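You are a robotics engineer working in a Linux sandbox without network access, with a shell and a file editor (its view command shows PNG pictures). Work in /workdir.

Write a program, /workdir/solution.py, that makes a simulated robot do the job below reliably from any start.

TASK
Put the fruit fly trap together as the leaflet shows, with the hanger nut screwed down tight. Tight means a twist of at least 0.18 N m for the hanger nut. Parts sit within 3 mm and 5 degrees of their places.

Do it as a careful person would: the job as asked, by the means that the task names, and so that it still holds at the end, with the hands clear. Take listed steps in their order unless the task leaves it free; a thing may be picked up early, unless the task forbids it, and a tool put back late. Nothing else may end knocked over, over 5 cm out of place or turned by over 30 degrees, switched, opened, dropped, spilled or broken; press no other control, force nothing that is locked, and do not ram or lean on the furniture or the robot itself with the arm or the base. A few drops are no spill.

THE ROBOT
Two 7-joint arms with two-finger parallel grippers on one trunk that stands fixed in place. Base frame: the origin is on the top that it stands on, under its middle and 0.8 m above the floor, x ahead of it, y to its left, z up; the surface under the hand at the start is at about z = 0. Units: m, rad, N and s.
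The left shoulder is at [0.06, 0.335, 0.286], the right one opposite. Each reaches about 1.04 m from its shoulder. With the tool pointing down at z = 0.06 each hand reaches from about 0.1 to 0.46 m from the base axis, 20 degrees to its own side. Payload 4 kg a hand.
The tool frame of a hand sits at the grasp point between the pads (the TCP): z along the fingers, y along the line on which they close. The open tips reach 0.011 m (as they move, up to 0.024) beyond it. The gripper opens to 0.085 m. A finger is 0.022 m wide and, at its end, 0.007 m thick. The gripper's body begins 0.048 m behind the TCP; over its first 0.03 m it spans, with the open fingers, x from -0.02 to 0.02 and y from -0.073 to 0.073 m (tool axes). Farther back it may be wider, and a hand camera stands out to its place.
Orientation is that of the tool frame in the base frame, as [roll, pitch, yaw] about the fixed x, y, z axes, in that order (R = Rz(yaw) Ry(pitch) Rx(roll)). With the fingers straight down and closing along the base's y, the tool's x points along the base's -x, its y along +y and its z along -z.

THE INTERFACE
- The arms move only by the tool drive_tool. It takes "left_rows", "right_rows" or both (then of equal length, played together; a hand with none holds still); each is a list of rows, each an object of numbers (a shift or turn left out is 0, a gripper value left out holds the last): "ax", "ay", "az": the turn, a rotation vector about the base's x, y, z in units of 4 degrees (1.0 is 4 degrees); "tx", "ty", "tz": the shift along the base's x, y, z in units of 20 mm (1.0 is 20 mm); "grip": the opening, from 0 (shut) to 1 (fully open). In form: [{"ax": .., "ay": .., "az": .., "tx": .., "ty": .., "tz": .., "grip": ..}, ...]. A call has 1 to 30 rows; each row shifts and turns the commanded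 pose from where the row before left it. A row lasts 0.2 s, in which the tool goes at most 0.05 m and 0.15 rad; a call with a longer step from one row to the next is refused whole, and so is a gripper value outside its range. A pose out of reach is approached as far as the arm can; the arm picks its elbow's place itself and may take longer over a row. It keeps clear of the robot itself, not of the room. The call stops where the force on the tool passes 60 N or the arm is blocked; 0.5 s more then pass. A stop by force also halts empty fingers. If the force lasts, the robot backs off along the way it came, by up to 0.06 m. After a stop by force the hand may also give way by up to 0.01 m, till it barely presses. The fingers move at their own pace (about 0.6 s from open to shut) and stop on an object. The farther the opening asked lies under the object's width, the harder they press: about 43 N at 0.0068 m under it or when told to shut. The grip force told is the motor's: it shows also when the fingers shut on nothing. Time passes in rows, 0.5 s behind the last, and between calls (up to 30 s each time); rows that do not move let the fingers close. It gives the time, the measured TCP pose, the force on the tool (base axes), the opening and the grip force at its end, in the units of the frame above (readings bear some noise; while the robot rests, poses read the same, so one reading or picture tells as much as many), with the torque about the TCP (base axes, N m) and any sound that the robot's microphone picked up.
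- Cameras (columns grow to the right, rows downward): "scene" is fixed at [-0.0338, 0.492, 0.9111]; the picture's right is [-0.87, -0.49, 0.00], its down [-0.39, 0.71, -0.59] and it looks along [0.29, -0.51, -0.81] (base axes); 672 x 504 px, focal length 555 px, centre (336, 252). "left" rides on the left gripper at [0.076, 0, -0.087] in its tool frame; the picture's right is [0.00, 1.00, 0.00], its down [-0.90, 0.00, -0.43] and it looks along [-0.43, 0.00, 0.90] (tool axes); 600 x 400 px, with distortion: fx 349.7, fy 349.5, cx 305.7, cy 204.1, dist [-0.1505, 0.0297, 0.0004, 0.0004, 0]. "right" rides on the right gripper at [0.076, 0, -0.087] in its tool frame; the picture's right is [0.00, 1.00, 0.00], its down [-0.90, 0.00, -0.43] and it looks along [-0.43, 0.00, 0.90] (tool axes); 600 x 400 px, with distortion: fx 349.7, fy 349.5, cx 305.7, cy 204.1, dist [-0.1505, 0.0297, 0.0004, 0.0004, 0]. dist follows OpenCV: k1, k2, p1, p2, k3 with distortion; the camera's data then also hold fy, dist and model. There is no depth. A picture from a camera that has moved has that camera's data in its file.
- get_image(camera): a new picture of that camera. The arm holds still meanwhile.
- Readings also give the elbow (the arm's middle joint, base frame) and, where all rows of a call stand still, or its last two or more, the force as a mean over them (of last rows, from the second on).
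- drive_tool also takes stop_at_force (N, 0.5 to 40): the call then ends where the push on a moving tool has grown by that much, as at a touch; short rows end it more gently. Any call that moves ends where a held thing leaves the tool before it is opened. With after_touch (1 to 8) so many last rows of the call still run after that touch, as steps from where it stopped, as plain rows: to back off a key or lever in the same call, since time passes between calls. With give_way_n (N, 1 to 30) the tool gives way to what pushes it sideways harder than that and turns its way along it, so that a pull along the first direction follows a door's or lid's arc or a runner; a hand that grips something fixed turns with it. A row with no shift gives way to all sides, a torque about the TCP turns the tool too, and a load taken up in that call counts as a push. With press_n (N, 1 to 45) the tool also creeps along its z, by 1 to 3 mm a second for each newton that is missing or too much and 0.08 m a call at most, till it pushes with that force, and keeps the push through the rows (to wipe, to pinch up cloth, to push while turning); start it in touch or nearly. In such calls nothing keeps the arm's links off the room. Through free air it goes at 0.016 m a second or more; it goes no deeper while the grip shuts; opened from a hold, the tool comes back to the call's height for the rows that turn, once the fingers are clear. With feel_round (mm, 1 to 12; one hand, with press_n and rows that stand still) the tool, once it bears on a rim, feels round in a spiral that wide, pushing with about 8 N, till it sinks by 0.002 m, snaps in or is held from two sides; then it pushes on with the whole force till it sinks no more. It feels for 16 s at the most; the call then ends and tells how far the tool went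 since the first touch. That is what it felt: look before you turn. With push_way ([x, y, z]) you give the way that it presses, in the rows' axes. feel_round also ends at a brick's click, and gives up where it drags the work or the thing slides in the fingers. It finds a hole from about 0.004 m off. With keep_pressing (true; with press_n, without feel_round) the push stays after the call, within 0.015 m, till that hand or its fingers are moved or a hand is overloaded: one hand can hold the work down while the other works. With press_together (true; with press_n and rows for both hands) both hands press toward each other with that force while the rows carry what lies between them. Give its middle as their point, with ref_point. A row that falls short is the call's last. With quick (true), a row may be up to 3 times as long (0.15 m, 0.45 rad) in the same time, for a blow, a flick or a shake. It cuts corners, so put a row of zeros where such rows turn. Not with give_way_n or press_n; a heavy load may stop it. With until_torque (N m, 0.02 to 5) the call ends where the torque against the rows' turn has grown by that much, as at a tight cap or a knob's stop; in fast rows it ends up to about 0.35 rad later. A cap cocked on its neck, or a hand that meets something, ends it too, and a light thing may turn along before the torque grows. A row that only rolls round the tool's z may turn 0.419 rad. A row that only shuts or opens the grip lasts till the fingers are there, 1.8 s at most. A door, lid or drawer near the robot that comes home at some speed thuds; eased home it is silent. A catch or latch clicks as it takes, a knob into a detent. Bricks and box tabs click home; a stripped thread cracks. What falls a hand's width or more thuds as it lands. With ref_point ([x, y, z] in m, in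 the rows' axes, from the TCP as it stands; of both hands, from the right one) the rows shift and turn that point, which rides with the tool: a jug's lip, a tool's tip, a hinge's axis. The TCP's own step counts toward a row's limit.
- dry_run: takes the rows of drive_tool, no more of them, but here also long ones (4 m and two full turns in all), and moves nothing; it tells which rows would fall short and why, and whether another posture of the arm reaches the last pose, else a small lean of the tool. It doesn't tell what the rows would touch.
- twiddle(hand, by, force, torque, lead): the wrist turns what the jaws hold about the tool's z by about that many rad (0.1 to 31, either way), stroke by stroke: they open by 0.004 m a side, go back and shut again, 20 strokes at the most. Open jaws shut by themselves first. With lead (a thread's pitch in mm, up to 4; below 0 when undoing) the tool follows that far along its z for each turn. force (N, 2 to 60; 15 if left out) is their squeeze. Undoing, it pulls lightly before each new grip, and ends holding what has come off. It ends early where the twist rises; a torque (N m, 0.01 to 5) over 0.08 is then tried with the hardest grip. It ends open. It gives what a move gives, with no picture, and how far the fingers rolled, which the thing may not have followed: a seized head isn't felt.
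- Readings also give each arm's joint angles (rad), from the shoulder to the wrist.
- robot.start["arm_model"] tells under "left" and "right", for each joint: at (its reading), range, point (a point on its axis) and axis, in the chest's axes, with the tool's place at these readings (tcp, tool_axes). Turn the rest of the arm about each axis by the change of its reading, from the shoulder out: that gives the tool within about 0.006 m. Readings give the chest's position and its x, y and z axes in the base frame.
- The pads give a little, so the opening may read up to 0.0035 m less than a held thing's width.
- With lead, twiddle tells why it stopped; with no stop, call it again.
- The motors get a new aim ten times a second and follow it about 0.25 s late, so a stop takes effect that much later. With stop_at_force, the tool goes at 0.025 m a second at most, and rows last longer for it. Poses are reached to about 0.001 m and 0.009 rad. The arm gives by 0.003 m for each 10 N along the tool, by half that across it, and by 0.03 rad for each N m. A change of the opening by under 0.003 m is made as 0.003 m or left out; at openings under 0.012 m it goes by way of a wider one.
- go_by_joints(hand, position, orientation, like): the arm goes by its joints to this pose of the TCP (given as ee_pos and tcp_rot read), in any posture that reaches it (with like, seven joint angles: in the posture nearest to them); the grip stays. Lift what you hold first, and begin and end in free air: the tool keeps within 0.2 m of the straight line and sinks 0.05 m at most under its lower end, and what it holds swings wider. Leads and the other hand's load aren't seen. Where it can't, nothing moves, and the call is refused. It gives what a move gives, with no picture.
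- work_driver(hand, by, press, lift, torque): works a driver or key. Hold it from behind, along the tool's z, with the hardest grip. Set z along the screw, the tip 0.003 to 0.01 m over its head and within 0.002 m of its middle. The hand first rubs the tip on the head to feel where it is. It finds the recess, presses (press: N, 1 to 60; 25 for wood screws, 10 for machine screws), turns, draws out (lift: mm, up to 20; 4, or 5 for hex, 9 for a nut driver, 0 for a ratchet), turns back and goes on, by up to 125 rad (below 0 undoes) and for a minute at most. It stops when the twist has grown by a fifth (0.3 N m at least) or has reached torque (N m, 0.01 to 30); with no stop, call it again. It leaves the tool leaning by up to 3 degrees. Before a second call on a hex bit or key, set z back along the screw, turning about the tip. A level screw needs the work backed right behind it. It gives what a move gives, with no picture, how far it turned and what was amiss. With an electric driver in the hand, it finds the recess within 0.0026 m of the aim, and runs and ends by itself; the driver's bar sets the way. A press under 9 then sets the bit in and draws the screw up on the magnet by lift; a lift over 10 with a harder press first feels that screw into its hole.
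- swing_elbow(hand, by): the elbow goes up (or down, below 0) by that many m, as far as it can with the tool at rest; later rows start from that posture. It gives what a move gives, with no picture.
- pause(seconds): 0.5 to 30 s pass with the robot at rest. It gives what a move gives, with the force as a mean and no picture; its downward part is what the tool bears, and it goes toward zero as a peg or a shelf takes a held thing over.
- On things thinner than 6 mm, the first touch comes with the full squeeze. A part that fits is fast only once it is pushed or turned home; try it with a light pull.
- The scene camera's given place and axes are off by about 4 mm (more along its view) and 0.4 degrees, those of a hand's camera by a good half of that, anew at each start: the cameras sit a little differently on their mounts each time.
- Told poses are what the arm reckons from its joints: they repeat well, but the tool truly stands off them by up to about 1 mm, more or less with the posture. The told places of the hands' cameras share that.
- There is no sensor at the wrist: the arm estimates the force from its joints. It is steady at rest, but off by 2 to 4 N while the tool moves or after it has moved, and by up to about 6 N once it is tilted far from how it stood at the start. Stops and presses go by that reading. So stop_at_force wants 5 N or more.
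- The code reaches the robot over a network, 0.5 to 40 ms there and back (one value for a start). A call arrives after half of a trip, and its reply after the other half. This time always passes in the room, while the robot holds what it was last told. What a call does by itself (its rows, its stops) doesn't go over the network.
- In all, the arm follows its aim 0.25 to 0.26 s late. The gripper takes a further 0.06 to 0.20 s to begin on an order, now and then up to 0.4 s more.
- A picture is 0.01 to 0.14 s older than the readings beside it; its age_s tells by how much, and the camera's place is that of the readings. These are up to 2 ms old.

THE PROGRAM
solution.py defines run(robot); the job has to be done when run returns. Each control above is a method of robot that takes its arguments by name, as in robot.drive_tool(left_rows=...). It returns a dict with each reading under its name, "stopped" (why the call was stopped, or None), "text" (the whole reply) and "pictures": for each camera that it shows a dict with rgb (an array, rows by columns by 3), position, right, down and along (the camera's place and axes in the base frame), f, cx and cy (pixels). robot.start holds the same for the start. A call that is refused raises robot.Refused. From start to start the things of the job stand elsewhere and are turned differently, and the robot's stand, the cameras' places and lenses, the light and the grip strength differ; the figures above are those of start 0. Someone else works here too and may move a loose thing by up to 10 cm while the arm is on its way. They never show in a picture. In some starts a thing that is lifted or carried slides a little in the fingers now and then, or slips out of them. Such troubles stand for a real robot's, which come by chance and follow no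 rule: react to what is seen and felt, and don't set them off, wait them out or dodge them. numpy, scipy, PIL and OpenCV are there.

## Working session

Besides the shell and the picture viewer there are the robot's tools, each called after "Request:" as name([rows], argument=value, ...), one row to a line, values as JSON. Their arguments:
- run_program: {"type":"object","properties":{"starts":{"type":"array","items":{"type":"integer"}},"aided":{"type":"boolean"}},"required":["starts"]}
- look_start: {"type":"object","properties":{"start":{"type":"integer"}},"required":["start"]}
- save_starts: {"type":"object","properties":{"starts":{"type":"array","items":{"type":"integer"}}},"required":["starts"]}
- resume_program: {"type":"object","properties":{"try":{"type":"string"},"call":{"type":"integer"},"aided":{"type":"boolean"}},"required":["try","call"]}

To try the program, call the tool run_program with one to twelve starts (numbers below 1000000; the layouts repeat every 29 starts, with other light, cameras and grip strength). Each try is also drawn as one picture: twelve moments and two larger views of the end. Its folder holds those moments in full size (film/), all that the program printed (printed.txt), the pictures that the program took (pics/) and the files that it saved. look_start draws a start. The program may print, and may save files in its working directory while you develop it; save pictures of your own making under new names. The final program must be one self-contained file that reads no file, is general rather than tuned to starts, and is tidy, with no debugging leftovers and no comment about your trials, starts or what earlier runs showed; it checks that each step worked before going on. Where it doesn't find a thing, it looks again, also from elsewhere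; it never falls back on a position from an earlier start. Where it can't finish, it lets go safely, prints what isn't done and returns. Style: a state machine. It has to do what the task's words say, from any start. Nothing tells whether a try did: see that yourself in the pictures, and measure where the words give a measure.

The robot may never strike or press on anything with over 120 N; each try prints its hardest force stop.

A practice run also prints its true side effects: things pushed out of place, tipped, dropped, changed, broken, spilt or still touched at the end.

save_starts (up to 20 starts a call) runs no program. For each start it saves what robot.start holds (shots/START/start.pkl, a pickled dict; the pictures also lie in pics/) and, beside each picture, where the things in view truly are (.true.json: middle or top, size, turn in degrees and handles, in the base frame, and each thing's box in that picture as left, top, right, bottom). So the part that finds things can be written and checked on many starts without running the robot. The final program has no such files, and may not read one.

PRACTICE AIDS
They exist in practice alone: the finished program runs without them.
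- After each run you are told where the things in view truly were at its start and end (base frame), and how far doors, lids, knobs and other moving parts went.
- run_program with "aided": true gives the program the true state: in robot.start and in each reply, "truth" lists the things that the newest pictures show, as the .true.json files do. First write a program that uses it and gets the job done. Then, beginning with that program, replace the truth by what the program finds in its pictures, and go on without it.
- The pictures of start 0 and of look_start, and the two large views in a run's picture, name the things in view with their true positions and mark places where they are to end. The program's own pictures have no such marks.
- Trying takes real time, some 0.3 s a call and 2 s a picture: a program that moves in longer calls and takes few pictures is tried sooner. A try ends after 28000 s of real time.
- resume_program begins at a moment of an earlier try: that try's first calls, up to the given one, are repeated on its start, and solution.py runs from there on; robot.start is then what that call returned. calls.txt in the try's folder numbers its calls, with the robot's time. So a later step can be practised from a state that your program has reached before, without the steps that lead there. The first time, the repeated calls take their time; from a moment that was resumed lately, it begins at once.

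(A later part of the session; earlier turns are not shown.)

Request:
run_program(starts=[0,2,3,7,8,14,18,27], aided=true)

```text
start 0: the program crashed; ended at 932 s after 521 calls; force stops 0; side effects: none; picture: runs/025_start0/film.png
truly, at the start (base frame, m): strainer disc middle [0.285, -0.245, 0.027], turned -90.0 degrees; lure holder middle [0.33, -0.338, 0.025], turned -90.0 degrees; lure ring middle [0.155, -0.291, 0.015], turned -73.0 degrees; trap sleeve middle [0.285, 0.133, 0.049], turned -90.0 degrees; entry plate middle [0.239, -0.124, 0.031], turned 140.0 degrees; rain shield middle [0.295, 0.268, 0.033], turned -90.0 degrees; hanger nut middle [0.309, 0.364, 0.029], turned 81.0 degrees; trap leaflet middle [0.483, 0.224, 0.167], turned -91.0 degrees; trap leaflet stand middle [0.478, 0.225, 0.017], turned -90.0 degrees; pouch top middle [0.519, -0.107, 0.127]; measuring spoon middle [0.51, 0.056, 0.004], turned -25.0 degrees; mycorrhizae pouch middle [0.459, -0.072, 0.054], turned -121.0 degrees; trap base middle [0.285, 0.005, 0.094], turned -90.0 degrees; sack top middle [0.704, -0.245, 0.332]; trap work board middle [0.285, 0.005, 0.008], turned -90.0 degrees; potting scoop middle [0.335, -0.47, 0.021], turned -28.0 degrees
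truly, at the end (base frame, m): strainer disc middle [0.286, 0.006, 0.043], turned 134.0 degrees; lure holder middle [0.286, 0.006, 0.065], turned -46.0 degrees; trap sleeve middle [0.286, 0.006, 0.079], turned -108.0 degrees; rain shield middle [0.286, 0.006, 0.143], turned -91.0 degrees; hanger nut middle [0.286, 0.006, 0.186], turned -145.0 degrees; grow bag rim middle [0.129, 0.586, 0.193]; trap leaflet middle [0.483, 0.224, 0.167], turned -91.0 degrees; trap base middle [0.286, 0.006, 0.094], turned -91.0 degrees; trap leaflet stand middle [0.478, 0.225, 0.017], turned -90.0 degrees; open grow bag middle [0.129, 0.586, 0.077], turned -90.0 degrees; trap work board middle [0.285, 0.005, 0.008], turned -90.0 degrees; mycorrhizae pouch middle [0.459, -0.072, 0.054], turned -121.0 degrees; pouch top middle [0.519, -0.107, 0.127]
strainer disc: in place
lure holder, inspect: it sits 4.1 mm and 4 degrees off its seat
lure holder, inspect: the camera has no room to look at the trap
lure holder, locate: the lure holder is not to be seen
lure holder: in place
lure ring: in place
sleeve, grasp: it is not between the fingers
sleeve: in place
entry plate: in place
rain shield: in place
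hanger nut, tighten: the right arm fell short of its goal
hanger nut, inspect: it sits 8.4 mm and 2 degrees off its seat
hanger nut, tighten: the right arm fell short of its goal
hanger nut, inspect: it sits 7.2 mm and 1 degrees off its seat
hanger nut, tighten: the left arm fell short of its goal
hanger nut, inspect: the trap is not to be seen
hanger nut, approach: no pose of either hand will do
hanger nut, locate: the hanger nut is not to be seen
Traceback (most recent call last):
  File "solution.py", line 1416, in run
    job.run()
    ~~~~~~~^^
  File "solution.py", line 996, in run
    state = getattr(self, state.name.lower())()
  File "solution.py", line 1406, in g
    return f(self)
  File "solution.py", line 1291, in inspect
    spin = (self.arm.aim @ self.choice.held).R if part is NUT else trap.R
            ~~~~~~~~~~~~~^~~~~~~~~~~~~~~~~~
  File "solution.py", line 27, in __matmul__
    return Pose(self.p + (self.R @ other.p[..., None])[..., 0], self.R @ other.R)
                                   ^^^^^^^
AttributeError: 'NoneType' object has no attribute 'p'

start 2: the program ran to its end; ended at 819 s after 543 calls; force stops 0; side effects: none; picture: runs/025_start2/film.png
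truly, at the start (base frame, m): strainer disc middle [0.285, -0.195, 0.027], turned -90.0 degrees; lure holder middle [0.33, -0.288, 0.025], turned -90.0 degrees; lure ring middle [0.157, -0.225, 0.015], turned 86.0 degrees; trap sleeve middle [0.323, 0.195, 0.049], turned -87.0 degrees; entry plate middle [0.285, -0.075, 0.031], turned -90.0 degrees; rain shield middle [0.295, 0.318, 0.033], turned -90.0 degrees; hanger nut middle [0.192, 0.471, 0.014], turned 97.0 degrees; pouch top middle [0.519, -0.057, 0.127]; trap leaflet middle [0.483, 0.274, 0.167], turned -91.0 degrees; sack top middle [0.704, -0.195, 0.332]; mycorrhizae pouch middle [0.459, -0.022, 0.054], turned -121.0 degrees; worm castings sack middle [0.643, -0.171, 0.106], turned -125.0 degrees; trap leaflet stand middle [0.478, 0.275, 0.017], turned -90.0 degrees; trap base middle [0.285, 0.055, 0.094], turned -90.0 degrees; measuring spoon middle [0.51, 0.106, 0.004], turned -25.0 degrees; trap work board middle [0.285, 0.055, 0.008], turned -90.0 degrees
truly, at the end (base frame, m): strainer disc middle [0.26, -0.226, 0.027], turned 53.0 degrees; lure holder middle [0.33, -0.288, 0.025], turned -90.0 degrees; lure ring middle [0.157, -0.225, 0.015], turned 86.0 degrees; trap sleeve middle [0.323, 0.195, 0.049], turned -87.0 degrees; entry plate middle [0.285, -0.075, 0.031], turned -90.0 degrees; rain shield middle [0.295, 0.318, 0.033], turned -90.0 degrees; hanger nut middle [0.192, 0.471, 0.014], turned 97.0 degrees; grow bag rim middle [0.129, 0.636, 0.193]; open grow bag middle [0.129, 0.636, 0.077], turned -90.0 degrees; plant label middle [0.27, -0.565, 0.001], turned -75.0 degrees; ball of twine middle [0.29, -0.73, 0.035], turned -90.0 degrees; potting scoop middle [0.335, -0.42, 0.021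], turned -28.0 degrees; blueberry plant middle [0.55, 0.621, 0.26], turned -90.0 degrees; small spray bottle middle [0.27, -0.885, 0.112], turned 110.0 degrees
strainer disc, inspect: it sits 4.1 mm and 1 degrees off its seat
strainer disc, inspect: it sits 3.1 mm and 1 degrees off its seat
strainer disc, thread: its hole does not find the rod
strainer disc, thread: its hole does not find the rod
strainer disc, thread: its hole does not find the rod
strainer disc, align: the left arm fell short of its goal
strainer disc, thread: its hole does not find the rod
strainer disc, thread: its hole does not find the rod
strainer disc, align: the right arm fell short of its goal
Not done: strainer disc, lure holder, lure ring, sleeve, entry plate, rain shield, hanger nut.

start 3: the program crashed; ended at 551 s after 299 calls; force stops 0; side effects: none; picture: runs/025_start3/film.png
truly, at the start (base frame, m): strainer disc middle [0.19, -0.207, 0.027], turned -127.0 degrees; lure holder middle [0.28, -0.288, 0.025], turned -90.0 degrees; lure ring middle [0.143, -0.067, 0.031], turned -136.0 degrees; trap sleeve middle [0.235, 0.183, 0.049], turned -90.0 degrees; entry plate middle [0.235, -0.075, 0.031], turned -90.0 degrees; rain shield middle [0.245, 0.318, 0.033], turned -90.0 degrees; hanger nut middle [0.158, 0.198, 0.029], turned 64.0 degrees; sack top middle [0.654, -0.195, 0.332]; pouch top middle [0.469, -0.057, 0.127]; trap leaflet middle [0.433, 0.274, 0.167], turned -91.0 degrees; mycorrhizae pouch middle [0.409, -0.022, 0.054], turned -121.0 degrees; worm castings sack middle [0.593, -0.171, 0.106], turned -125.0 degrees; trap base middle [0.235, 0.055, 0.094], turned -90.0 degrees; measuring spoon middle [0.46, 0.106, 0.004], turned -25.0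 degrees; trap work board middle [0.235, 0.055, 0.008], turned -90.0 degrees; trap leaflet stand middle [0.428, 0.275, 0.017], turned -90.0 degrees
truly, at the end (base frame, m): strainer disc middle [0.234, 0.053, 0.043], turned -142.0 degrees; lure holder middle [0.235, 0.053, 0.065], turned 166.0 degrees; lure ring middle [0.235, 0.053, 0.074], turned -164.0 degrees; trap sleeve middle [0.234, 0.053, 0.079], turned -90.0 degrees; entry plate middle [0.234, 0.053, 0.123], turned -90.0 degrees; rain shield middle [0.234, 0.053, 0.143], turned -90.0 degrees; hanger nut middle [0.155, 0.199, 0.029], turned 154.0 degrees; pouch top middle [0.469, -0.057, 0.127]; mycorrhizae pouch middle [0.409, -0.022, 0.054], turned -121.0 degrees; trap base middle [0.235, 0.053, 0.094], turned -90.0 degrees; trap work board middle [0.235, 0.055, 0.008], turned -90.0 degrees; worm castings sack middle [0.593, -0.171, 0.106], turned -125.0 degrees; plant label middle [0.22, -0.565, 0.001], turned -75.0 degrees; ball of twine middle [0.24, -0.73, 0.035], turned -90.0 degrees; potting scoop middle [0.285, -0.42, 0.021], turned -28.0 degrees; sack top middle [0.654, -0.195, 0.332]
strainer disc: in place
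lure holder, grasp: it is not between the fingers
lure holder: in place
lure ring: in place
sleeve: in place
entry plate: in place
rain shield: in place
hanger nut, approach: it is not where it was seen
hanger nut, locate: the hanger nut is not to be seen
Traceback (most recent call last):
  File "solution.py", line 1416, in run
    job.run()
    ~~~~~~~^^
  File "solution.py", line 996, in run
    state = getattr(self, state.name.lower())()
  File "solution.py", line 1406, in g
    return f(self)
  File "solution.py", line 1291, in inspect
    spin = (self.arm.aim @ self.choice.held).R if part is NUT else trap.R
            ~~~~~~~~~~~~~^~~~~~~~~~~~~~~~~~
  File "solution.py", line 27, in __matmul__
    return Pose(self.p + (self.R @ other.p[..., None])[..., 0], self.R @ other.R)
                                   ^^^^^^^
AttributeError: 'NoneType' object has no attribute 'p'

start 7: the program crashed; ended at 639 s after 331 calls; force stops 0; side effects: none; picture: runs/025_start7/film.png
truly, at the start (base frame, m): strainer disc middle [0.285, -0.195, 0.027], turned -90.0 degrees; lure holder middle [0.181, -0.306, 0.021], turned -95.0 degrees; lure ring middle [0.243, -0.288, 0.031], turned -90.0 degrees; trap sleeve middle [0.295, 0.193, 0.049], turned -4.0 degrees; entry plate middle [0.285, -0.075, 0.031], turned -90.0 degrees; rain shield middle [0.295, 0.318, 0.033], turned -90.0 degrees; trap leaflet middle [0.483, 0.274, 0.167], turned -91.0 degrees; sack top middle [0.704, -0.195, 0.332]; pouch top middle [0.519, -0.057, 0.127]; worm castings sack middle [0.643, -0.171, 0.106], turned -125.0 degrees; mycorrhizae pouch middle [0.459, -0.022, 0.054], turned -121.0 degrees; trap leaflet stand middle [0.478, 0.275, 0.017], turned -90.0 degrees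; trap base middle [0.285, 0.055, 0.094], turned -90.0 degrees; potting scoop middle [0.335, -0.42, 0.021], turned -28.0 degrees; trap work board middle [0.285, 0.055, 0.008], turned -90.0 degrees; measuring jug middle [0.5, -0.61, 0.073], turned -130.0 degrees
truly, at the end (base frame, m): strainer disc middle [0.284, 0.055, 0.043], turned -90.0 degrees; trap sleeve middle [0.284, 0.055, 0.079], turned -4.0 degrees; rain shield middle [0.284, 0.055, 0.143], turned -90.0 degrees; pouch top middle [0.519, -0.057, 0.127]; mycorrhizae pouch middle [0.459, -0.022, 0.054], turned -121.0 degrees; trap base middle [0.285, 0.055, 0.094], turned -89.0 degrees; trap work board middle [0.285, 0.055, 0.008], turned -90.0 degrees; worm castings sack middle [0.643, -0.171, 0.106], turned -125.0 degrees; sack top middle [0.704, -0.195, 0.332]; trap leaflet middle [0.483, 0.274, 0.167], turned -91.0 degrees; plant label middle [0.27, -0.565, 0.001], turned -75.0 degrees; ball of twine middle [0.29, -0.73, 0.035], turned -90.0 degrees; potting scoop middle [0.335, -0.42, 0.021], turned -28.0 degrees; trap leaflet stand middle [0.478, 0.275, 0.017], turned -90.0 degrees; small spray bottle middle [0.27, -0.885, 0.112], turned 110.0 degrees; measuring jug middle [0.5, -0.61, 0.073], turned -130.0 degrees
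strainer disc: in place
lure holder: in place
lure ring: in place
sleeve: in place
entry plate: in place
rain shield: in place
hanger nut, approach: it is not where it was seen
hanger nut, approach: no pose of either hand will do
hanger nut, approach: no pose of either hand will do
hanger nut, locate: the hanger nut is not to be seen
Traceback (most recent call last):
  File "solution.py", line 1416, in run
    job.run()
    ~~~~~~~^^
  File "solution.py", line 996, in run
    state = getattr(self, state.name.lower())()
  File "solution.py", line 1406, in g
    return f(self)
  File "solution.py", line 1291, in inspect
    spin = (self.arm.aim @ self.choice.held).R if part is NUT else trap.R
            ~~~~~~~~~~~~~^~~~~~~~~~~~~~~~~~
  File "solution.py", line 27, in __matmul__
    return Pose(self.p + (self.R @ other.p[..., None])[..., 0], self.R @ other.R)
                                   ^^^^^^^
AttributeError: 'NoneType' object has no attribute 'p'

start 8: the program ran to its end; ended at 1038 s after 537 calls; force stops 0; side effects: none; picture: runs/025_start8/film.png
truly, at the start (base frame, m): strainer disc middle [0.285, -0.195, 0.027], turned -90.0 degrees; lure holder middle [0.259, -0.286, 0.025], turned -149.0 degrees; lure ring middle [0.15, -0.28, 0.015], turned -88.0 degrees; trap sleeve middle [0.285, 0.183, 0.049], turned -90.0 degrees; entry plate middle [0.221, -0.076, 0.031], turned 28.0 degrees; rain shield middle [0.21, 0.307, 0.033], turned -172.0 degrees; hanger nut middle [0.345, 0.32, 0.029], turned 25.0 degrees; sack top middle [0.704, -0.195, 0.332]; pouch top middle [0.519, -0.057, 0.127]; trap leaflet middle [0.483, 0.274, 0.167], turned -91.0 degrees; worm castings sack middle [0.643, -0.171, 0.106], turned -125.0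 degrees; mycorrhizae pouch middle [0.459, -0.022, 0.054], turned -121.0 degrees; trap base middle [0.285, 0.055, 0.094], turned -90.0 degrees; potting scoop middle [0.335, -0.42, 0.021], turned -28.0 degrees; trap work board middle [0.285, 0.055, 0.008], turned -90.0 degrees; measuring jug middle [0.5, -0.61, 0.073], turned -130.0 degrees
truly, at the end (base frame, m): strainer disc middle [0.289, 0.055, 0.043], turned -85.0 degrees; trap sleeve middle [0.289, 0.055, 0.079], turned -90.0 degrees; rain shield middle [0.288, 0.054, 0.143], turned -172.0 degrees; hanger nut middle [0.288, 0.054, 0.187], turned 40.0 degrees; grow bag rim middle [0.129, 0.636, 0.193]; open grow bag middle [0.129, 0.636, 0.077], turned -90.0 degrees; plant label middle [0.27, -0.565, 0.001], turned -75.0 degrees; ball of twine middle [0.29, -0.73, 0.035], turned -90.0 degrees; potting scoop middle [0.335, -0.42, 0.021], turned -28.0 degrees; blueberry plant middle [0.55, 0.621, 0.26], turned -90.0 degrees; small spray bottle middle [0.27, -0.885, 0.112], turned 110.0 degrees; measuring jug middle [0.5, -0.61, 0.073], turned -130.0 degrees
strainer disc: in place
lure holder, inspect: it sits 4.2 mm and 4 degrees off its seat
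lure holder, align: the right arm fell short of its goal
lure holder: in place
lure ring, grasp: it is not between the fingers
lure ring: in place
sleeve: in place
entry plate: in place
rain shield: in place
hanger nut, approach: no pose of either hand will do
hanger nut, tighten: the left arm fell short of its goal
hanger nut, inspect: the trap is not to be seen
hanger nut, approach: no pose of either hand will do
hanger nut, approach: no pose of either hand will do
hanger nut, locate: the hanger nut is not to be seen
hanger nut, inspect: the camera has no room to look at the trap
hanger nut, approach: no pose of either hand will do
hanger nut, approach: no pose of either hand will do
Not done: hanger nut.

start 14: the program crashed; ended at 896 s after 473 calls; force stops 0; side effects: none; picture: runs/025_start14/film.png
truly, at the start (base frame, m): strainer disc middle [0.285, -0.195, 0.027], turned -90.0 degrees; lure holder middle [0.33, -0.288, 0.025], turned -90.0 degrees; lure ring middle [0.158, -0.268, 0.015], turned -90.0 degrees; trap sleeve middle [0.285, 0.183, 0.049], turned -90.0 degrees; entry plate middle [0.278, -0.082, 0.031], turned -73.0 degrees; rain shield middle [0.295, 0.318, 0.033], turned -90.0 degrees; hanger nut middle [0.267, 0.423, 0.029], turned 133.0 degrees; pouch top middle [0.519, -0.057, 0.127]; trap leaflet middle [0.483, 0.274, 0.167], turned -91.0 degrees; mycorrhizae pouch middle [0.459, -0.022, 0.054], turned -121.0 degrees; sack top middle [0.704, -0.195, 0.332]; worm castings sack middle [0.643, -0.171, 0.106], turned -125.0 degrees; measuring spoon middle [0.51, 0.106, 0.004], turned -25.0 degrees; trap leaflet stand middle [0.478, 0.275, 0.017], turned -90.0 degrees; trap base middle [0.285, 0.055, 0.094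], turned -90.0 degrees; trap work board middle [0.285, 0.055, 0.008], turned -90.0 degrees
truly, at the end (base frame, m): strainer disc middle [0.288, 0.046, 0.043], turned -103.0 degrees; trap sleeve middle [0.287, 0.046, 0.079], turned -99.0 degrees; rain shield middle [0.288, 0.046, 0.143], turned -99.0 degrees; hanger nut middle [0.288, 0.047, 0.186], turned 39.0 degrees; grow bag rim middle [0.129, 0.636, 0.193]; trap leaflet middle [0.483, 0.274, 0.167], turned -91.0 degrees; pouch top middle [0.519, -0.057, 0.127]; mycorrhizae pouch middle [0.459, -0.022, 0.054], turned -121.0 degrees; trap base middle [0.288, 0.047, 0.094], turned -99.0 degrees; trap work board middle [0.285, 0.055, 0.008], turned -90.0 degrees; trap leaflet stand middle [0.478, 0.275, 0.017], turned -90.0 degrees; open grow bag middle [0.129, 0.636, 0.077], turned -90.0 degrees; blueberry plant middle [0.55, 0.621, 0.26], turned -90.0 degrees; worm castings sack middle [0.643, -0.171, 0.106], turned -125.0 degrees; sack top middle [0.704, -0.195, 0.332]
strainer disc: in place
lure holder, inspect: it sits 3.4 mm and 4 degrees off its seat
lure holder: in place
lure ring, grasp: it is not between the fingers
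lure ring: in place
sleeve: in place
entry plate: in place
rain shield: in place
hanger nut, set_down: the right arm fell short of its goal
hanger nut, recover: the right arm fell short of its goal
hanger nut, tighten: the left arm fell short of its goal
hanger nut, inspect: it sits 7.4 mm and 1 degrees off its seat
hanger nut, tighten: the left arm fell short of its goal
hanger nut, inspect: the trap is not to be seen
hanger nut, locate: the hanger nut is not to be seen
Traceback (most recent call last):
  File "solution.py", line 1416, in run
    job.run()
    ~~~~~~~^^
  File "solution.py", line 996, in run
    state = getattr(self, state.name.lower())()
  File "solution.py", line 1406, in g
    return f(self)
  File "solution.py", line 1291, in inspect
    spin = (self.arm.aim @ self.choice.held).R if part is NUT else trap.R
            ~~~~~~~~~~~~~^~~~~~~~~~~~~~~~~~
  File "solution.py", line 27, in __matmul__
    return Pose(self.p + (self.R @ other.p[..., None])[..., 0], self.R @ other.R)
                                   ^^^^^^^
AttributeError: 'NoneType' object has no attribute 'p'

start 18: the program ran to its end; ended at 320 s after 149 calls; force stops 0; side effects: none; picture: runs/025_start18/film.png
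truly, at the start (base frame, m): strainer disc middle [0.235, -0.195, 0.027], turned -90.0 degrees; lure ring middle [0.221, -0.278, 0.031], turned 154.0 degrees; trap sleeve middle [0.16, 0.165, 0.049], turned 179.0 degrees; entry plate middle [0.235, -0.075, 0.031], turned -90.0 degrees; rain shield middle [0.245, 0.318, 0.033], turned -90.0 degrees; hanger nut middle [0.149, 0.413, 0.029], turned -152.0 degrees; sack top middle [0.654, -0.195, 0.332]; worm castings sack middle [0.593, -0.171, 0.106], turned -125.0 degrees; pouch top middle [0.469, -0.057, 0.127]; trap leaflet middle [0.433, 0.274, 0.167], turned -91.0 degrees; mycorrhizae pouch middle [0.409, -0.022, 0.054], turned -121.0 degrees; measuring spoon middle [0.46, 0.106, 0.004], turned -25.0 degrees; trap leaflet stand middle [0.428, 0.275, 0.017], turned -90.0 degrees; trap base middle [0.235, 0.055, 0.094], turned -90.0 degrees; part-used water bottle middle [0.802, -0.04, 0.163], turned -122.0 degrees; trap work board middle [0.235, 0.055, 0.008], turned -90.0 degrees
truly, at the end (base frame, m): lure holder middle [0.13, -0.261, 0.02], turned -7.0 degrees; lure ring middle [0.221, -0.278, 0.031], turned 154.0 degrees; trap sleeve middle [0.16, 0.165, 0.049], turned 179.0 degrees; entry plate middle [0.235, -0.075, 0.031], turned -90.0 degrees; rain shield middle [0.245, 0.318, 0.033], turned -90.0 degrees; hanger nut middle [0.149, 0.413, 0.029], turned -72.0 degrees; potting scoop middle [0.285, -0.42, 0.021], turned -28.0 degrees; trap base middle [0.235, 0.055, 0.094], turned -90.0 degrees; plant label middle [0.22, -0.565, 0.001], turned -75.0 degrees; trap work board middle [0.235, 0.055, 0.008], turned -90.0 degrees; ball of twine middle [0.24, -0.73, 0.035], turned -90.0 degrees; mycorrhizae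 pouch middle [0.409, -0.022, 0.054], turned -121.0 degrees; pouch top middle [0.469, -0.057, 0.127]; measuring jug middle [0.45, -0.61, 0.073], turned -130.0 degrees; small spray bottle middle [0.22, -0.885, 0.112], turned 110.0 degrees
strainer disc, grasp: it is not between the fingers
strainer disc: in place
lure holder, approach: the left arm fell short of its goal
lure holder, approach: the left arm fell short of its goal
lure holder, set_down: the left arm fell short of its goal
lure holder, recover: the left arm fell short of its goal
lure holder, recover: the left arm fell short of its goal
lure holder, recover: the left arm fell short of its goal
lure holder, recover: the left arm fell short of its goal
lure holder, recover: the left arm fell short of its goal
lure holder, recover: the left arm fell short of its goal
The hand stays where it is: the left arm fell short of its goal
Not done: lure holder, lure ring, sleeve, entry plate, rain shield, hanger nut.

start 27: the program ran to its end; ended at 972 s after 512 calls; force stops 0; side effects: none; picture: runs/025_start27/film.png
truly, at the start (base frame, m): strainer disc middle [0.282, -0.209, 0.027], turned 8.0 degrees; lure holder middle [0.18, -0.275, 0.02], turned -49.0 degrees; lure ring middle [0.191, -0.108, 0.031], turned -130.0 degrees; trap sleeve middle [0.285, 0.183, 0.049], turned -90.0 degrees; entry plate middle [0.285, -0.075, 0.031], turned -90.0 degrees; rain shield middle [0.271, 0.37, 0.033], turned 152.0 degrees; hanger nut middle [0.202, 0.25, 0.029], turned -95.0 degrees; trap leaflet middle [0.483, 0.274, 0.167], turned -91.0 degrees; pouch top middle [0.519, -0.057, 0.127]; sack top middle [0.704, -0.195, 0.332]; mycorrhizae pouch middle [0.459, -0.022, 0.054],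 turned -121.0 degrees; measuring spoon middle [0.51, 0.106, 0.004], turned -25.0 degrees; trap leaflet stand middle [0.478, 0.275, 0.017], turned -90.0 degrees; trap base middle [0.285, 0.055, 0.094], turned -90.0 degrees; trap work board middle [0.285, 0.055, 0.008], turned -90.0 degrees; worm castings sack middle [0.643, -0.171, 0.106], turned -125.0 degrees
truly, at the end (base frame, m): strainer disc middle [0.287, 0.052, 0.043], turned 9.0 degrees; trap sleeve middle [0.286, 0.051, 0.079], turned -91.0 degrees; rain shield middle [0.286, 0.052, 0.143], turned -133.0 degrees; hanger nut middle [0.286, 0.052, 0.185], turned -141.0 degrees; grow bag rim middle [0.129, 0.636, 0.193]; open grow bag middle [0.129, 0.636, 0.077], turned -90.0 degrees; plant label middle [0.27, -0.565, 0.001], turned -75.0 degrees; ball of twine middle [0.29, -0.73, 0.035], turned -90.0 degrees; potting scoop middle [0.335, -0.42, 0.021], turned -28.0 degrees; blueberry plant middle [0.55, 0.621, 0.26], turned -90.0 degrees; small spray bottle middle [0.27, -0.885, 0.112], turned 110.0 degrees
truly, parts that move: small spray bottle trigger turns from 0 (shut) to 20 (open) degrees: -0 at the start, -0 to -0 on the way, -0 at the end
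strainer disc: in place
lure holder: in place
lure ring: in place
sleeve: in place
entry plate: in place
rain shield: in place
hanger nut, set_down: the right arm fell short of its goal
hanger nut, thread: its hole does not find the rod
hanger nut, tighten: the left arm fell short of its goal
hanger nut, inspect: it sits 8.0 mm and 1 degrees off its seat
hanger nut, tighten: the left arm fell short of its goal
hanger nut, inspect: it sits 7.1 mm and 1 degrees off its seat
hanger nut, tighten: the left arm fell short of its goal
hanger nut, inspect: the trap is not to be seen
hanger nut, locate: the hanger nut is not to be seen
Not done: hanger nut.
```

```bash
cd /workdir && ls && wc -l src/*.py
```

```text
__pycache__
bi.py
bm.py
build.sh
bundle.pkl
dev.py
devlib.py
e1.py
ed.py
kin.py
mem.txt
mk
mock.py
mont.py
nutposes.pkl
o1.txt
o2.txt
ov.py
pics
pk.py
runs
shots
solution.py
src
start0
t1.py
t10.py
t11.py
t12.py
t13.py
t2.py
t3.py
t4.py
t5.py
t6.py
t7.py
t8.py
t9.py
tab.py
tab2.py
trap.py
v
vt.py
   90 src/a_geometry.py
  161 src/b_shapes.py
  158 src/c_vision.py
  141 src/d_find.py
  167 src/e_arm.py
   98 src/f_bench.py
  140 src/g_plan.py
  390 src/h_job.py
 1345 total
```

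```bash
cd /workdir && cat src/h_job.py
```

```text
# ---------------------------------------------------------------- the job

State = Enum("State", "SURVEY LOCATE APPROACH GRASP SET_DOWN ALIGN THREAD TIGHTEN INSPECT RECOVER DONE")

# Parts that are easily told come first, so that their edges are not taken for those of the others.
SEEK_ORDER = (PLATE, SHIELD, HOLDER, RING, STRAINER, SLEEVE, NUT)
# Where to try the rod's tip next when a part's hole has missed it.
PROBES = [np.zeros(3)] + [radius * MM * euler("z", angle)[:, 0] for radius, angles in
                          ((2.2, range(0, 360, 60)), (4, range(30, 360, 60))) for angle in angles]
TIGHT = 0.36
MOST_STEPS, MOST_TROUBLES = 45, 9


class Job:
    """The state machine. Each state's method does one step, checks it, and names the next state."""

    def __init__(self, robot):
        self.robot = robot
        self.arms = [Arm(robot, "left"), Arm(robot, "right")]
        self.bench = Bench()
        self.planner = Planner(self.arms, self.bench)
        self.todo = list(ORDER)
        self.choice = Choice(0.0, self.arms[0], self.arms[0].aim)
        self.hold = None
        self.surveyed = self.tightened = False
        self.steps, self.troubles, self.failed_in = 0, 0, None

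    @property
    def part(self):
        return self.todo[0]

    @property
    def arm(self):
        return self.choice.arm

    def run(self):
        state = State.SURVEY
        while state is not State.DONE and self.steps < MOST_STEPS and self.troubles < MOST_TROUBLES:
            self.steps += 1
            try:
                state = getattr(self, state.name.lower())()
            except (Trouble, self.robot.Refused) as trouble:
                print(f"{self.part.name}, {state.name.lower()}: {trouble}")
                self.troubles += 1
                self.failed_in = self.failed_in if state is State.RECOVER else state
                state = State.RECOVER
        self.finish()

    # ---- moving and looking

    def travel(self, arm, goal, rise=0.0):
        """Goes up, over in the posture that suits the goal, and down to `rise` above it."""
        arm.rise()
        holding = self.hold and self.hold.arm is arm
        load = self.hold.held.place(self.part.shape.ring_points[::5]) if holding else np.empty((0, 3))
        for station in self.planner.route(arm, goal, load):
            arm.swing(*station)
        arm.reach(arm.high(goal), goal.shifted(rise * UP))

    def go(self, choice, rise=0.0):
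        """Takes the other arm out of the way and the chosen one to, or over, its pose."""
        if choice.cost == np.inf:
            raise Trouble("no pose of either hand will do")
        for arm in self.arms:
            if arm is not choice.arm and not arm.parked:
                self.travel(arm, arm.parking)
        self.choice = choice
        self.travel(choice.arm, choice.hand, rise)

    def look_over(self, arm, spots, lean=25):
        """Yields pictures of the work place round those spots that this arm's camera gets to."""
        for spot in spots:
            choice = self.planner.vantage(arm, np.r_[spot, BOARD_TOP], arm.TRAVEL_HEIGHT, lean)
            if choice.cost < np.inf:
                self.go(choice)
                yield arm.look()

    def look_for(self, part, spot):
        """Looks at this spot and then all over the work place, at a new slant each time, till the part is found."""
        lean = (25, 0, 45)[self.troubles % 3]
        for arm in sorted(self.arms, key=lambda arm: arm is not self.arm):
            spots = [spot] * (arm is self.arm) + list(self.bench.lookouts(arm.side))
            views = []
            for view in self.look_over(arm, spots, lean):
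                views = views[-1:] + [view]
                if self.seek(part, [views]):
                    return
        self.bench.decoys.clear()
        raise Trouble(f"the {part.name} is not to be seen")

    def look_at_trap(self, axes):
        """Two pictures of the trap from different sides, with the hand turned alike."""
        arm = self.arm
        (cost,), (places,) = self.planner.viewing(arm, axes[None])
        if cost == np.inf:
            raise Trouble("the camera has no room to look at the trap")
        views = []
        arm.rise()
        for place in sorted(places, key=lambda place: np.linalg.norm(place - arm.aim.p)):
            if arm.aim.near(Pose(place, axes), 0.35, 0.2):
                arm.reach(Pose(place, axes))
            else:
                self.travel(arm, Pose(place, axes))
            views.append(arm.look())
        return views

    def seek(self, part, sets, last=None):
        """Looks for a loose part in these sets of pictures and notes where it is; tells whether it was found.

        With the pose in which it was last, the search keeps to its surroundings, and less evidence will do right there.
        """
        low, high = (last.p[:2] - 0.13, last.p[:2] + 0.13) if last else self.bench.extent()
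        found = max((search([view.without(self.bench.others(part)) for view in views], part, self.bench, low, high)
                     for views in sets), key=lambda found: found.support)
        expected = last and found.pose and np.linalg.norm(found.pose.p - last.p) < 0.006
        if found.support < part.cue.sure * (0.75 if expected else 1):
            return False
        self.bench.things[part.name] = (part.shape, found.pose)
        return True

    def find_trap(self, views, *other_shapes):
        """Measures where the trap stands; tells how far that is from where it was thought to be."""
        known, pose = self.bench.things[BASE.name]
        views = [view.without(self.bench.others(BASE) + self.load(view)) for view in views]
        found = max((fit(views, shape, scan(views, shape, pose, across).pose, (0.003, 0.003, 0.002, 0.01, 0.01, 0.01))
                     for shape in (known, *other_shapes) for across in (0.003, 0.12)), key=lambda found: found.support)
        if found.support < BASE.cue.seated:
            raise Trouble("the trap is not to be seen")
        self.bench.things[BASE.name] = (known, Pose(np.r_[found.pose.p[:2], self.bench.level(found.pose.p)], pose.R))
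        return np.linalg.norm((found.pose.p - pose.p)[:2])

    def load(self, view):
        return [(self.part.shape, view.hand @ self.hold.held)] if self.hold else []

    def measure_held(self, view):
        """Measures how the part sits in the fingers."""
        if not self.arm.holds(self.hold.grip):
            raise Trouble("it has left the fingers")
        shape, pose = self.load(view)[0]
        starts = (pose, scan([view], shape, pose, 0.008, view.camera.R.T[:2]).pose)
        slack = (0.002, 0.001, 0.002, 0.5, 2.0, 0.5)
        found = max((fit([view], shape, start, slack, view.hand.R) for start in starts), key=lambda found: found.support)
        if found.support >= 0.3:
            self.hold = self.hold._replace(held=view.hand.inverse() @ found.pose)

    def let_go(self):
        self.arm.grip(self.hold.grip.opening)
        self.hold = None

    # ---- the states

    def survey(self):
        """Finds the base, calibrates both cameras on it, and finds the board and the parts."""
        self.bench.things.clear()
        self.look_for(BASE, self.bench.board)
        self.bench.board = self.bench.trap().p[:2]
        sets = []
        for arm in self.arms:
            self.calibrate(arm)
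            sets.append(list(self.look_over(arm, self.bench.lookouts(arm.side)[:2])))
        self.bench.board = board_middle(sum(sets, []), self.bench.board)
        for part in SEEK_ORDER:
            self.seek(part, sets)
        self.surveyed, self.troubles = True, 0
        return State.APPROACH

    def calibrate(self, arm):
        """Works out how the camera sits on its mount from pictures of the base from all round."""
        views, trap = [], Pose(self.bench.trap().p, np.eye(3))
        for headings in (HEADINGS[4:9], HEADINGS[16:21]):
            self.go(self.planner.vantage(arm, trap.at(0.05), 0.16, -18, headings))
            views.append(arm.look())
        axes = SPINS @ hand_axes(0, 37)
        turning = 0.15 * np.linalg.norm(turn_between(arm.aim.R, axes), axis=1)
        views += self.look_at_trap(axes[(self.planner.viewing(arm, axes)[0] + turning).argmin()])
        found = fit(views, BASE.shape, trap, (0.005, 0.005, 0.0002, 0.01, 0.01, 0.01, 0.005, 0.005, 0.005, 0.7, 0.7, 0.7),
                    spreads=(14, 12, 10, 8, 6, 5, 4, 3, 2, 1.5, 1, 1))
        if found.support < BASE.cue.sure:
            raise Trouble("the pictures of the base do not agree")
        arm.mount_error = arm.mount_error @ found.mount
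        self.bench.things[BASE.name] = (BASE.shape, found.pose)

    def locate(self):
        """Looks for the part, beginning where it was last."""
        _, last = self.bench.things.pop(self.part.name, (None, self.arm.pose))
        self.look_for(self.part, last.p[:2])
        return State.APPROACH

    def approach(self):
        """Hovers over the part and measures it from two sides, till a good grasp lies right below."""
        part, things = self.part, self.bench.things
        if part.name not in things:
            return State.LOCATE
        for _ in range(4):
            pose = things[part.name][1]
            self.go(self.planner.pickup(part, pose), HOVER)
            self.arm.grip(OPEN)
            views, aside = [self.arm.look()], self.planner.beside(self.arm, self.arm.aim)
            if aside.cost < np.inf:
                self.arm.reach(aside.hand)
                views.append(self.arm.look())
            for waiting in (other for other in SEEK_ORDER if other in self.todo[1:] and other.name in things):
                self.seek(waiting, [views], things[waiting.name][1])
            if not self.bench.on_rod(pose) and not self.seek(part, [views], pose):
                self.bench.decoys.append((*pose.at(part.shape.height / 2)[:2], 0.02))
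                raise Trouble("it is not where it was seen")
            choice = self.planner.pickup(part, things[part.name][1], self.choice)
            if choice.cost < np.inf and choice.hand.near(self.choice.hand, 0.025, 0.6):
                self.choice = choice
                return State.GRASP
        raise Trouble("it does not keep its place")

    def grasp(self):
        """Goes down round the part, makes sure that it is still there, and shuts the fingers."""
        arm, part, (_, _, hand, grip, held) = self.arm, self.part, self.choice
        arm.grip(grip.opening)
        arm.reach(hand.shifted(HOVER * UP))
        if arm.lower(HOVER):
            raise Trouble("the fingers met something on the way down")
        found = fit([arm.look()], part.shape, hand @ held, (0.002, 0.002, 0.0005, 0.3, 0.3, 0.01))
        shift = (found.pose.p - (hand @ held).p) * (1, 1, 0)
        if found.support < 0.5 * part.cue.sure or np.linalg.norm(shift) > 0.006:
            raise Trouble("it is not between the fingers")
        if np.linalg.norm(shift) > 0.0012:
            arm.reach(hand.shifted(shift))
        arm.grip(0.0)
        if not arm.holds(grip):
            raise Trouble(f"the fingers shut to {arm.opening / MM:.1f} mm")
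        self.hold = self.choice
        on_rod = self.bench.on_rod(self.bench.things.pop(part.name)[1])
        if part is NUT and on_rod:
            return State.TIGHTEN
        arm.reach(arm.aim.shifted(0.03 * UP), step=0.015)
        return State.ALIGN if grip in part.grips else State.SET_DOWN

    def set_down(self):
        """Sets the part down on a free spot, upright if the grip allows."""
        arm, part = self.arm, self.part
        self.measure_held(arm.look())
        choice = self.planner.set_down(arm, part, self.hold.grip, self.hold.held)
        self.go(choice, HOVER)
        pose = choice.hand @ self.hold.held
        self.measure_held(arm.look())
        hand = pose @ self.hold.held.inverse()
        arm.reach(hand.shifted(HOVER * UP))
        touched = arm.lower(HOVER - 0.008) or arm.lower(0.012, step=0.002)
        if not arm.holds(self.hold.grip) or (touched and arm.pose.p[2] > hand.p[2] + 0.01):
            raise Trouble("it did not get down to the board")
        self.let_go()
        self.bench.things[part.name] = (part.shape, pose)
        arm.reach(arm.aim.shifted(HOVER * UP), step=0.02)
        return State.APPROACH

    def align(self):
        """Measures the trap with the hand turned as it will be on the rod, so that the camera's errors cancel."""
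        for _ in range(3):
            choice = self.planner.at_rod(self.arm, self.part, self.hold.grip, self.hold.held)
            if choice.cost == np.inf:
                return State.SET_DOWN
            self.choice = choice
            views = self.look_at_trap(choice.hand.R)
            self.measure_held(views[-1])
            if self.find_trap(views) < 0.015:
                return State.THREAD
        raise Trouble("the trap does not keep its place")

    def thread(self):
        """Lowers the part over the rod and down to its seat."""
        arm, part, trap, tip = self.arm, self.part, self.bench.trap(), BASE.shape.height
        axes, seat = (self.choice.hand @ self.choice.held).R, part.seat + part.short

        def hand_at(height, aside=0.0):
            return Pose(trap.at(height) + aside, axes) @ self.hold.held.inverse()

        def foot():
            return (arm.pose @ self.hold.held).p[2] - trap.p[2]

        self.travel(arm, hand_at(seat), tip + 0.008 - seat)
        self.measure_held(arm.look())
        if part is NUT:
            arm.reach(hand_at(tip + 0.006, 0.008 * axes[:, 0]))
            if not arm.lower(0.012, step=0.002):
                raise Trouble("the rod's tip is not under it")
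            tip = foot()
            arm.reach(arm.aim.shifted(0.005 * UP))
        entry = 0.008 if part is NUT else min(tip - seat - 0.008, 0.02)
        for probe in PROBES:
            arm.reach(hand_at(tip + 0.004, probe))
            if not arm.lower(entry + 0.004, step=0.002) or (part is NUT and foot() < tip - 0.002):
                break
            arm.reach(arm.aim.shifted((tip + 0.004 - foot()) * UP))
        else:
            raise Trouble("its hole does not find the rod")
        if not arm.holds(self.hold.grip):
            raise Trouble("it has left the fingers")
        if part is NUT:
            return State.TIGHTEN
        for nudge in PROBES[:7]:
            arm.reach(hand_at(foot(), probe + nudge))
            stopped = arm.lower(max(foot() - seat - 0.008, 0.0)) or arm.lower(foot() - seat + 0.003 * (not part.short), 0.002)
            if not stopped or foot() < seat + 0.003:
                break
            arm.reach(arm.aim.shifted(0.004 * UP))
        self.let_go()
        return State.INSPECT

    def tighten(self):
        """Screws the nut down in half turns, pressing on it so that the base does not turn along."""
        arm, grip = self.arm, self.hold.grip
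        bearing = math.degrees(math.atan2(*(arm.pose.p - arm.chain.shoulder)[1::-1]))
        for stroke in range(18):
            press = 12 if stroke < 2 else 25
            while (left := 90 + wrapped(heading_of(arm.pose.R) - bearing)) > 5:
                if arm.twist(left, press, until_torque=TIGHT) or arm.torque[2] > TIGHT:
                    if np.mean([(arm.twist(3, 32), arm.torque[2])[1] for _ in range(4)]) > TIGHT:
                        self.tightened = True
                        self.let_go()
                        return State.INSPECT
            here = arm.pose
            arm.grip(grip.opening)
            back = [Pose(here.at(-0.003), euler("z", angle) @ here.R) for angle in (0, 90, 180)]
            arm.reach(*back, Pose(here.p, back[-1].R))
            arm.grip(0.0)
            if not arm.holds(grip):
                raise Trouble("the fingers have lost the eye")
        raise Trouble("it does not come tight")

    def inspect(self):
        """Looks whether the part has come to its seat."""
        part = self.part
        self.arm.reach(self.arm.high(self.arm.aim), step=0.02)
        views = self.look_at_trap(self.arm.aim.R)
        grown = Shape(*self.bench.things[BASE.name][0].sections, *part.shape.raised(part.seat))
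        self.find_trap(views, grown)
        trap = self.bench.trap()
        spin = (self.arm.aim @ self.choice.held).R if part is NUT else trap.R
        found = max((fit(views, part.shape, Pose(trap.at(part.seat + lift), spin), (0.002, 0.002, 0.003, 2, 2, 0.01))
                     for lift in (0, 0.006, 0.012)), key=lambda found: found.support)
        if found.support < part.cue.seated:
            raise Trouble("it is not on the trap")
        off = found.pose.p - trap.at(part.seat)
        if np.abs(off).max() > 0.003 or found.pose.tilt() > 4 or (part is NUT and not self.tightened):
            self.bench.things[part.name] = (part.shape, found.pose)
            raise Trouble(f"it sits {np.linalg.norm(off) / MM:.1f} mm and {found.pose.tilt():.0f} degrees off its seat")
        self.bench.things[BASE.name] = (grown, trap)
        print(f"{part.name}: in place")
        self.todo.pop(0)
        self.steps = self.troubles = 0
        self.planner.failures.clear()
        self.bench.decoys.clear()
        return State.APPROACH if self.todo else State.DONE

    def recover(self):
        """Gets the hand clear after a step has failed, and takes the job up where it can."""
        arm = self.arm
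        self.planner.failures.append(self.choice)
        arm.drive([{}])
        arm.aim = arm.pose
        if self.hold and arm.holds(self.hold.grip) and self.failed_in is not State.TIGHTEN:
            arm.rise()
            return State.ALIGN if self.troubles % 2 and self.hold.grip in self.part.grips else State.SET_DOWN
        self.hold = None
        if arm.opening < OPEN - 0.01:
            arm.grip(self.choice.grip.opening if self.choice.grip else OPEN)
        arm.rise()
        if not self.surveyed:
            return State.SURVEY
        if self.failed_in in (State.LOCATE, State.THREAD, State.TIGHTEN):
            return State.INSPECT
        return State.APPROACH if self.failed_in in (State.GRASP, State.INSPECT) else State.LOCATE

    def finish(self):
        """Puts down what is still held, takes the hands away, and says what is not done."""
        try:
            if self.hold and self.failed_in is not State.TIGHTEN and self.arm.holds(self.hold.grip):
                self.set_down()
        except (Trouble, self.robot.Refused):
            self.arm.lower(self.arm.pose.p[2])
        if self.hold:
            self.let_go()
        try:
            self.travel(self.arm, self.arm.parking)
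        except (Trouble, self.robot.Refused) as trouble:
            print(f"The hand stays where it is: {trouble}")
        missing = ", ".join(part.name for part in self.todo)
        print(f"Not done: {missing}." if missing else "The trap is together and the hanger nut is tight.")


def run(robot):
    Job(robot).run()
```

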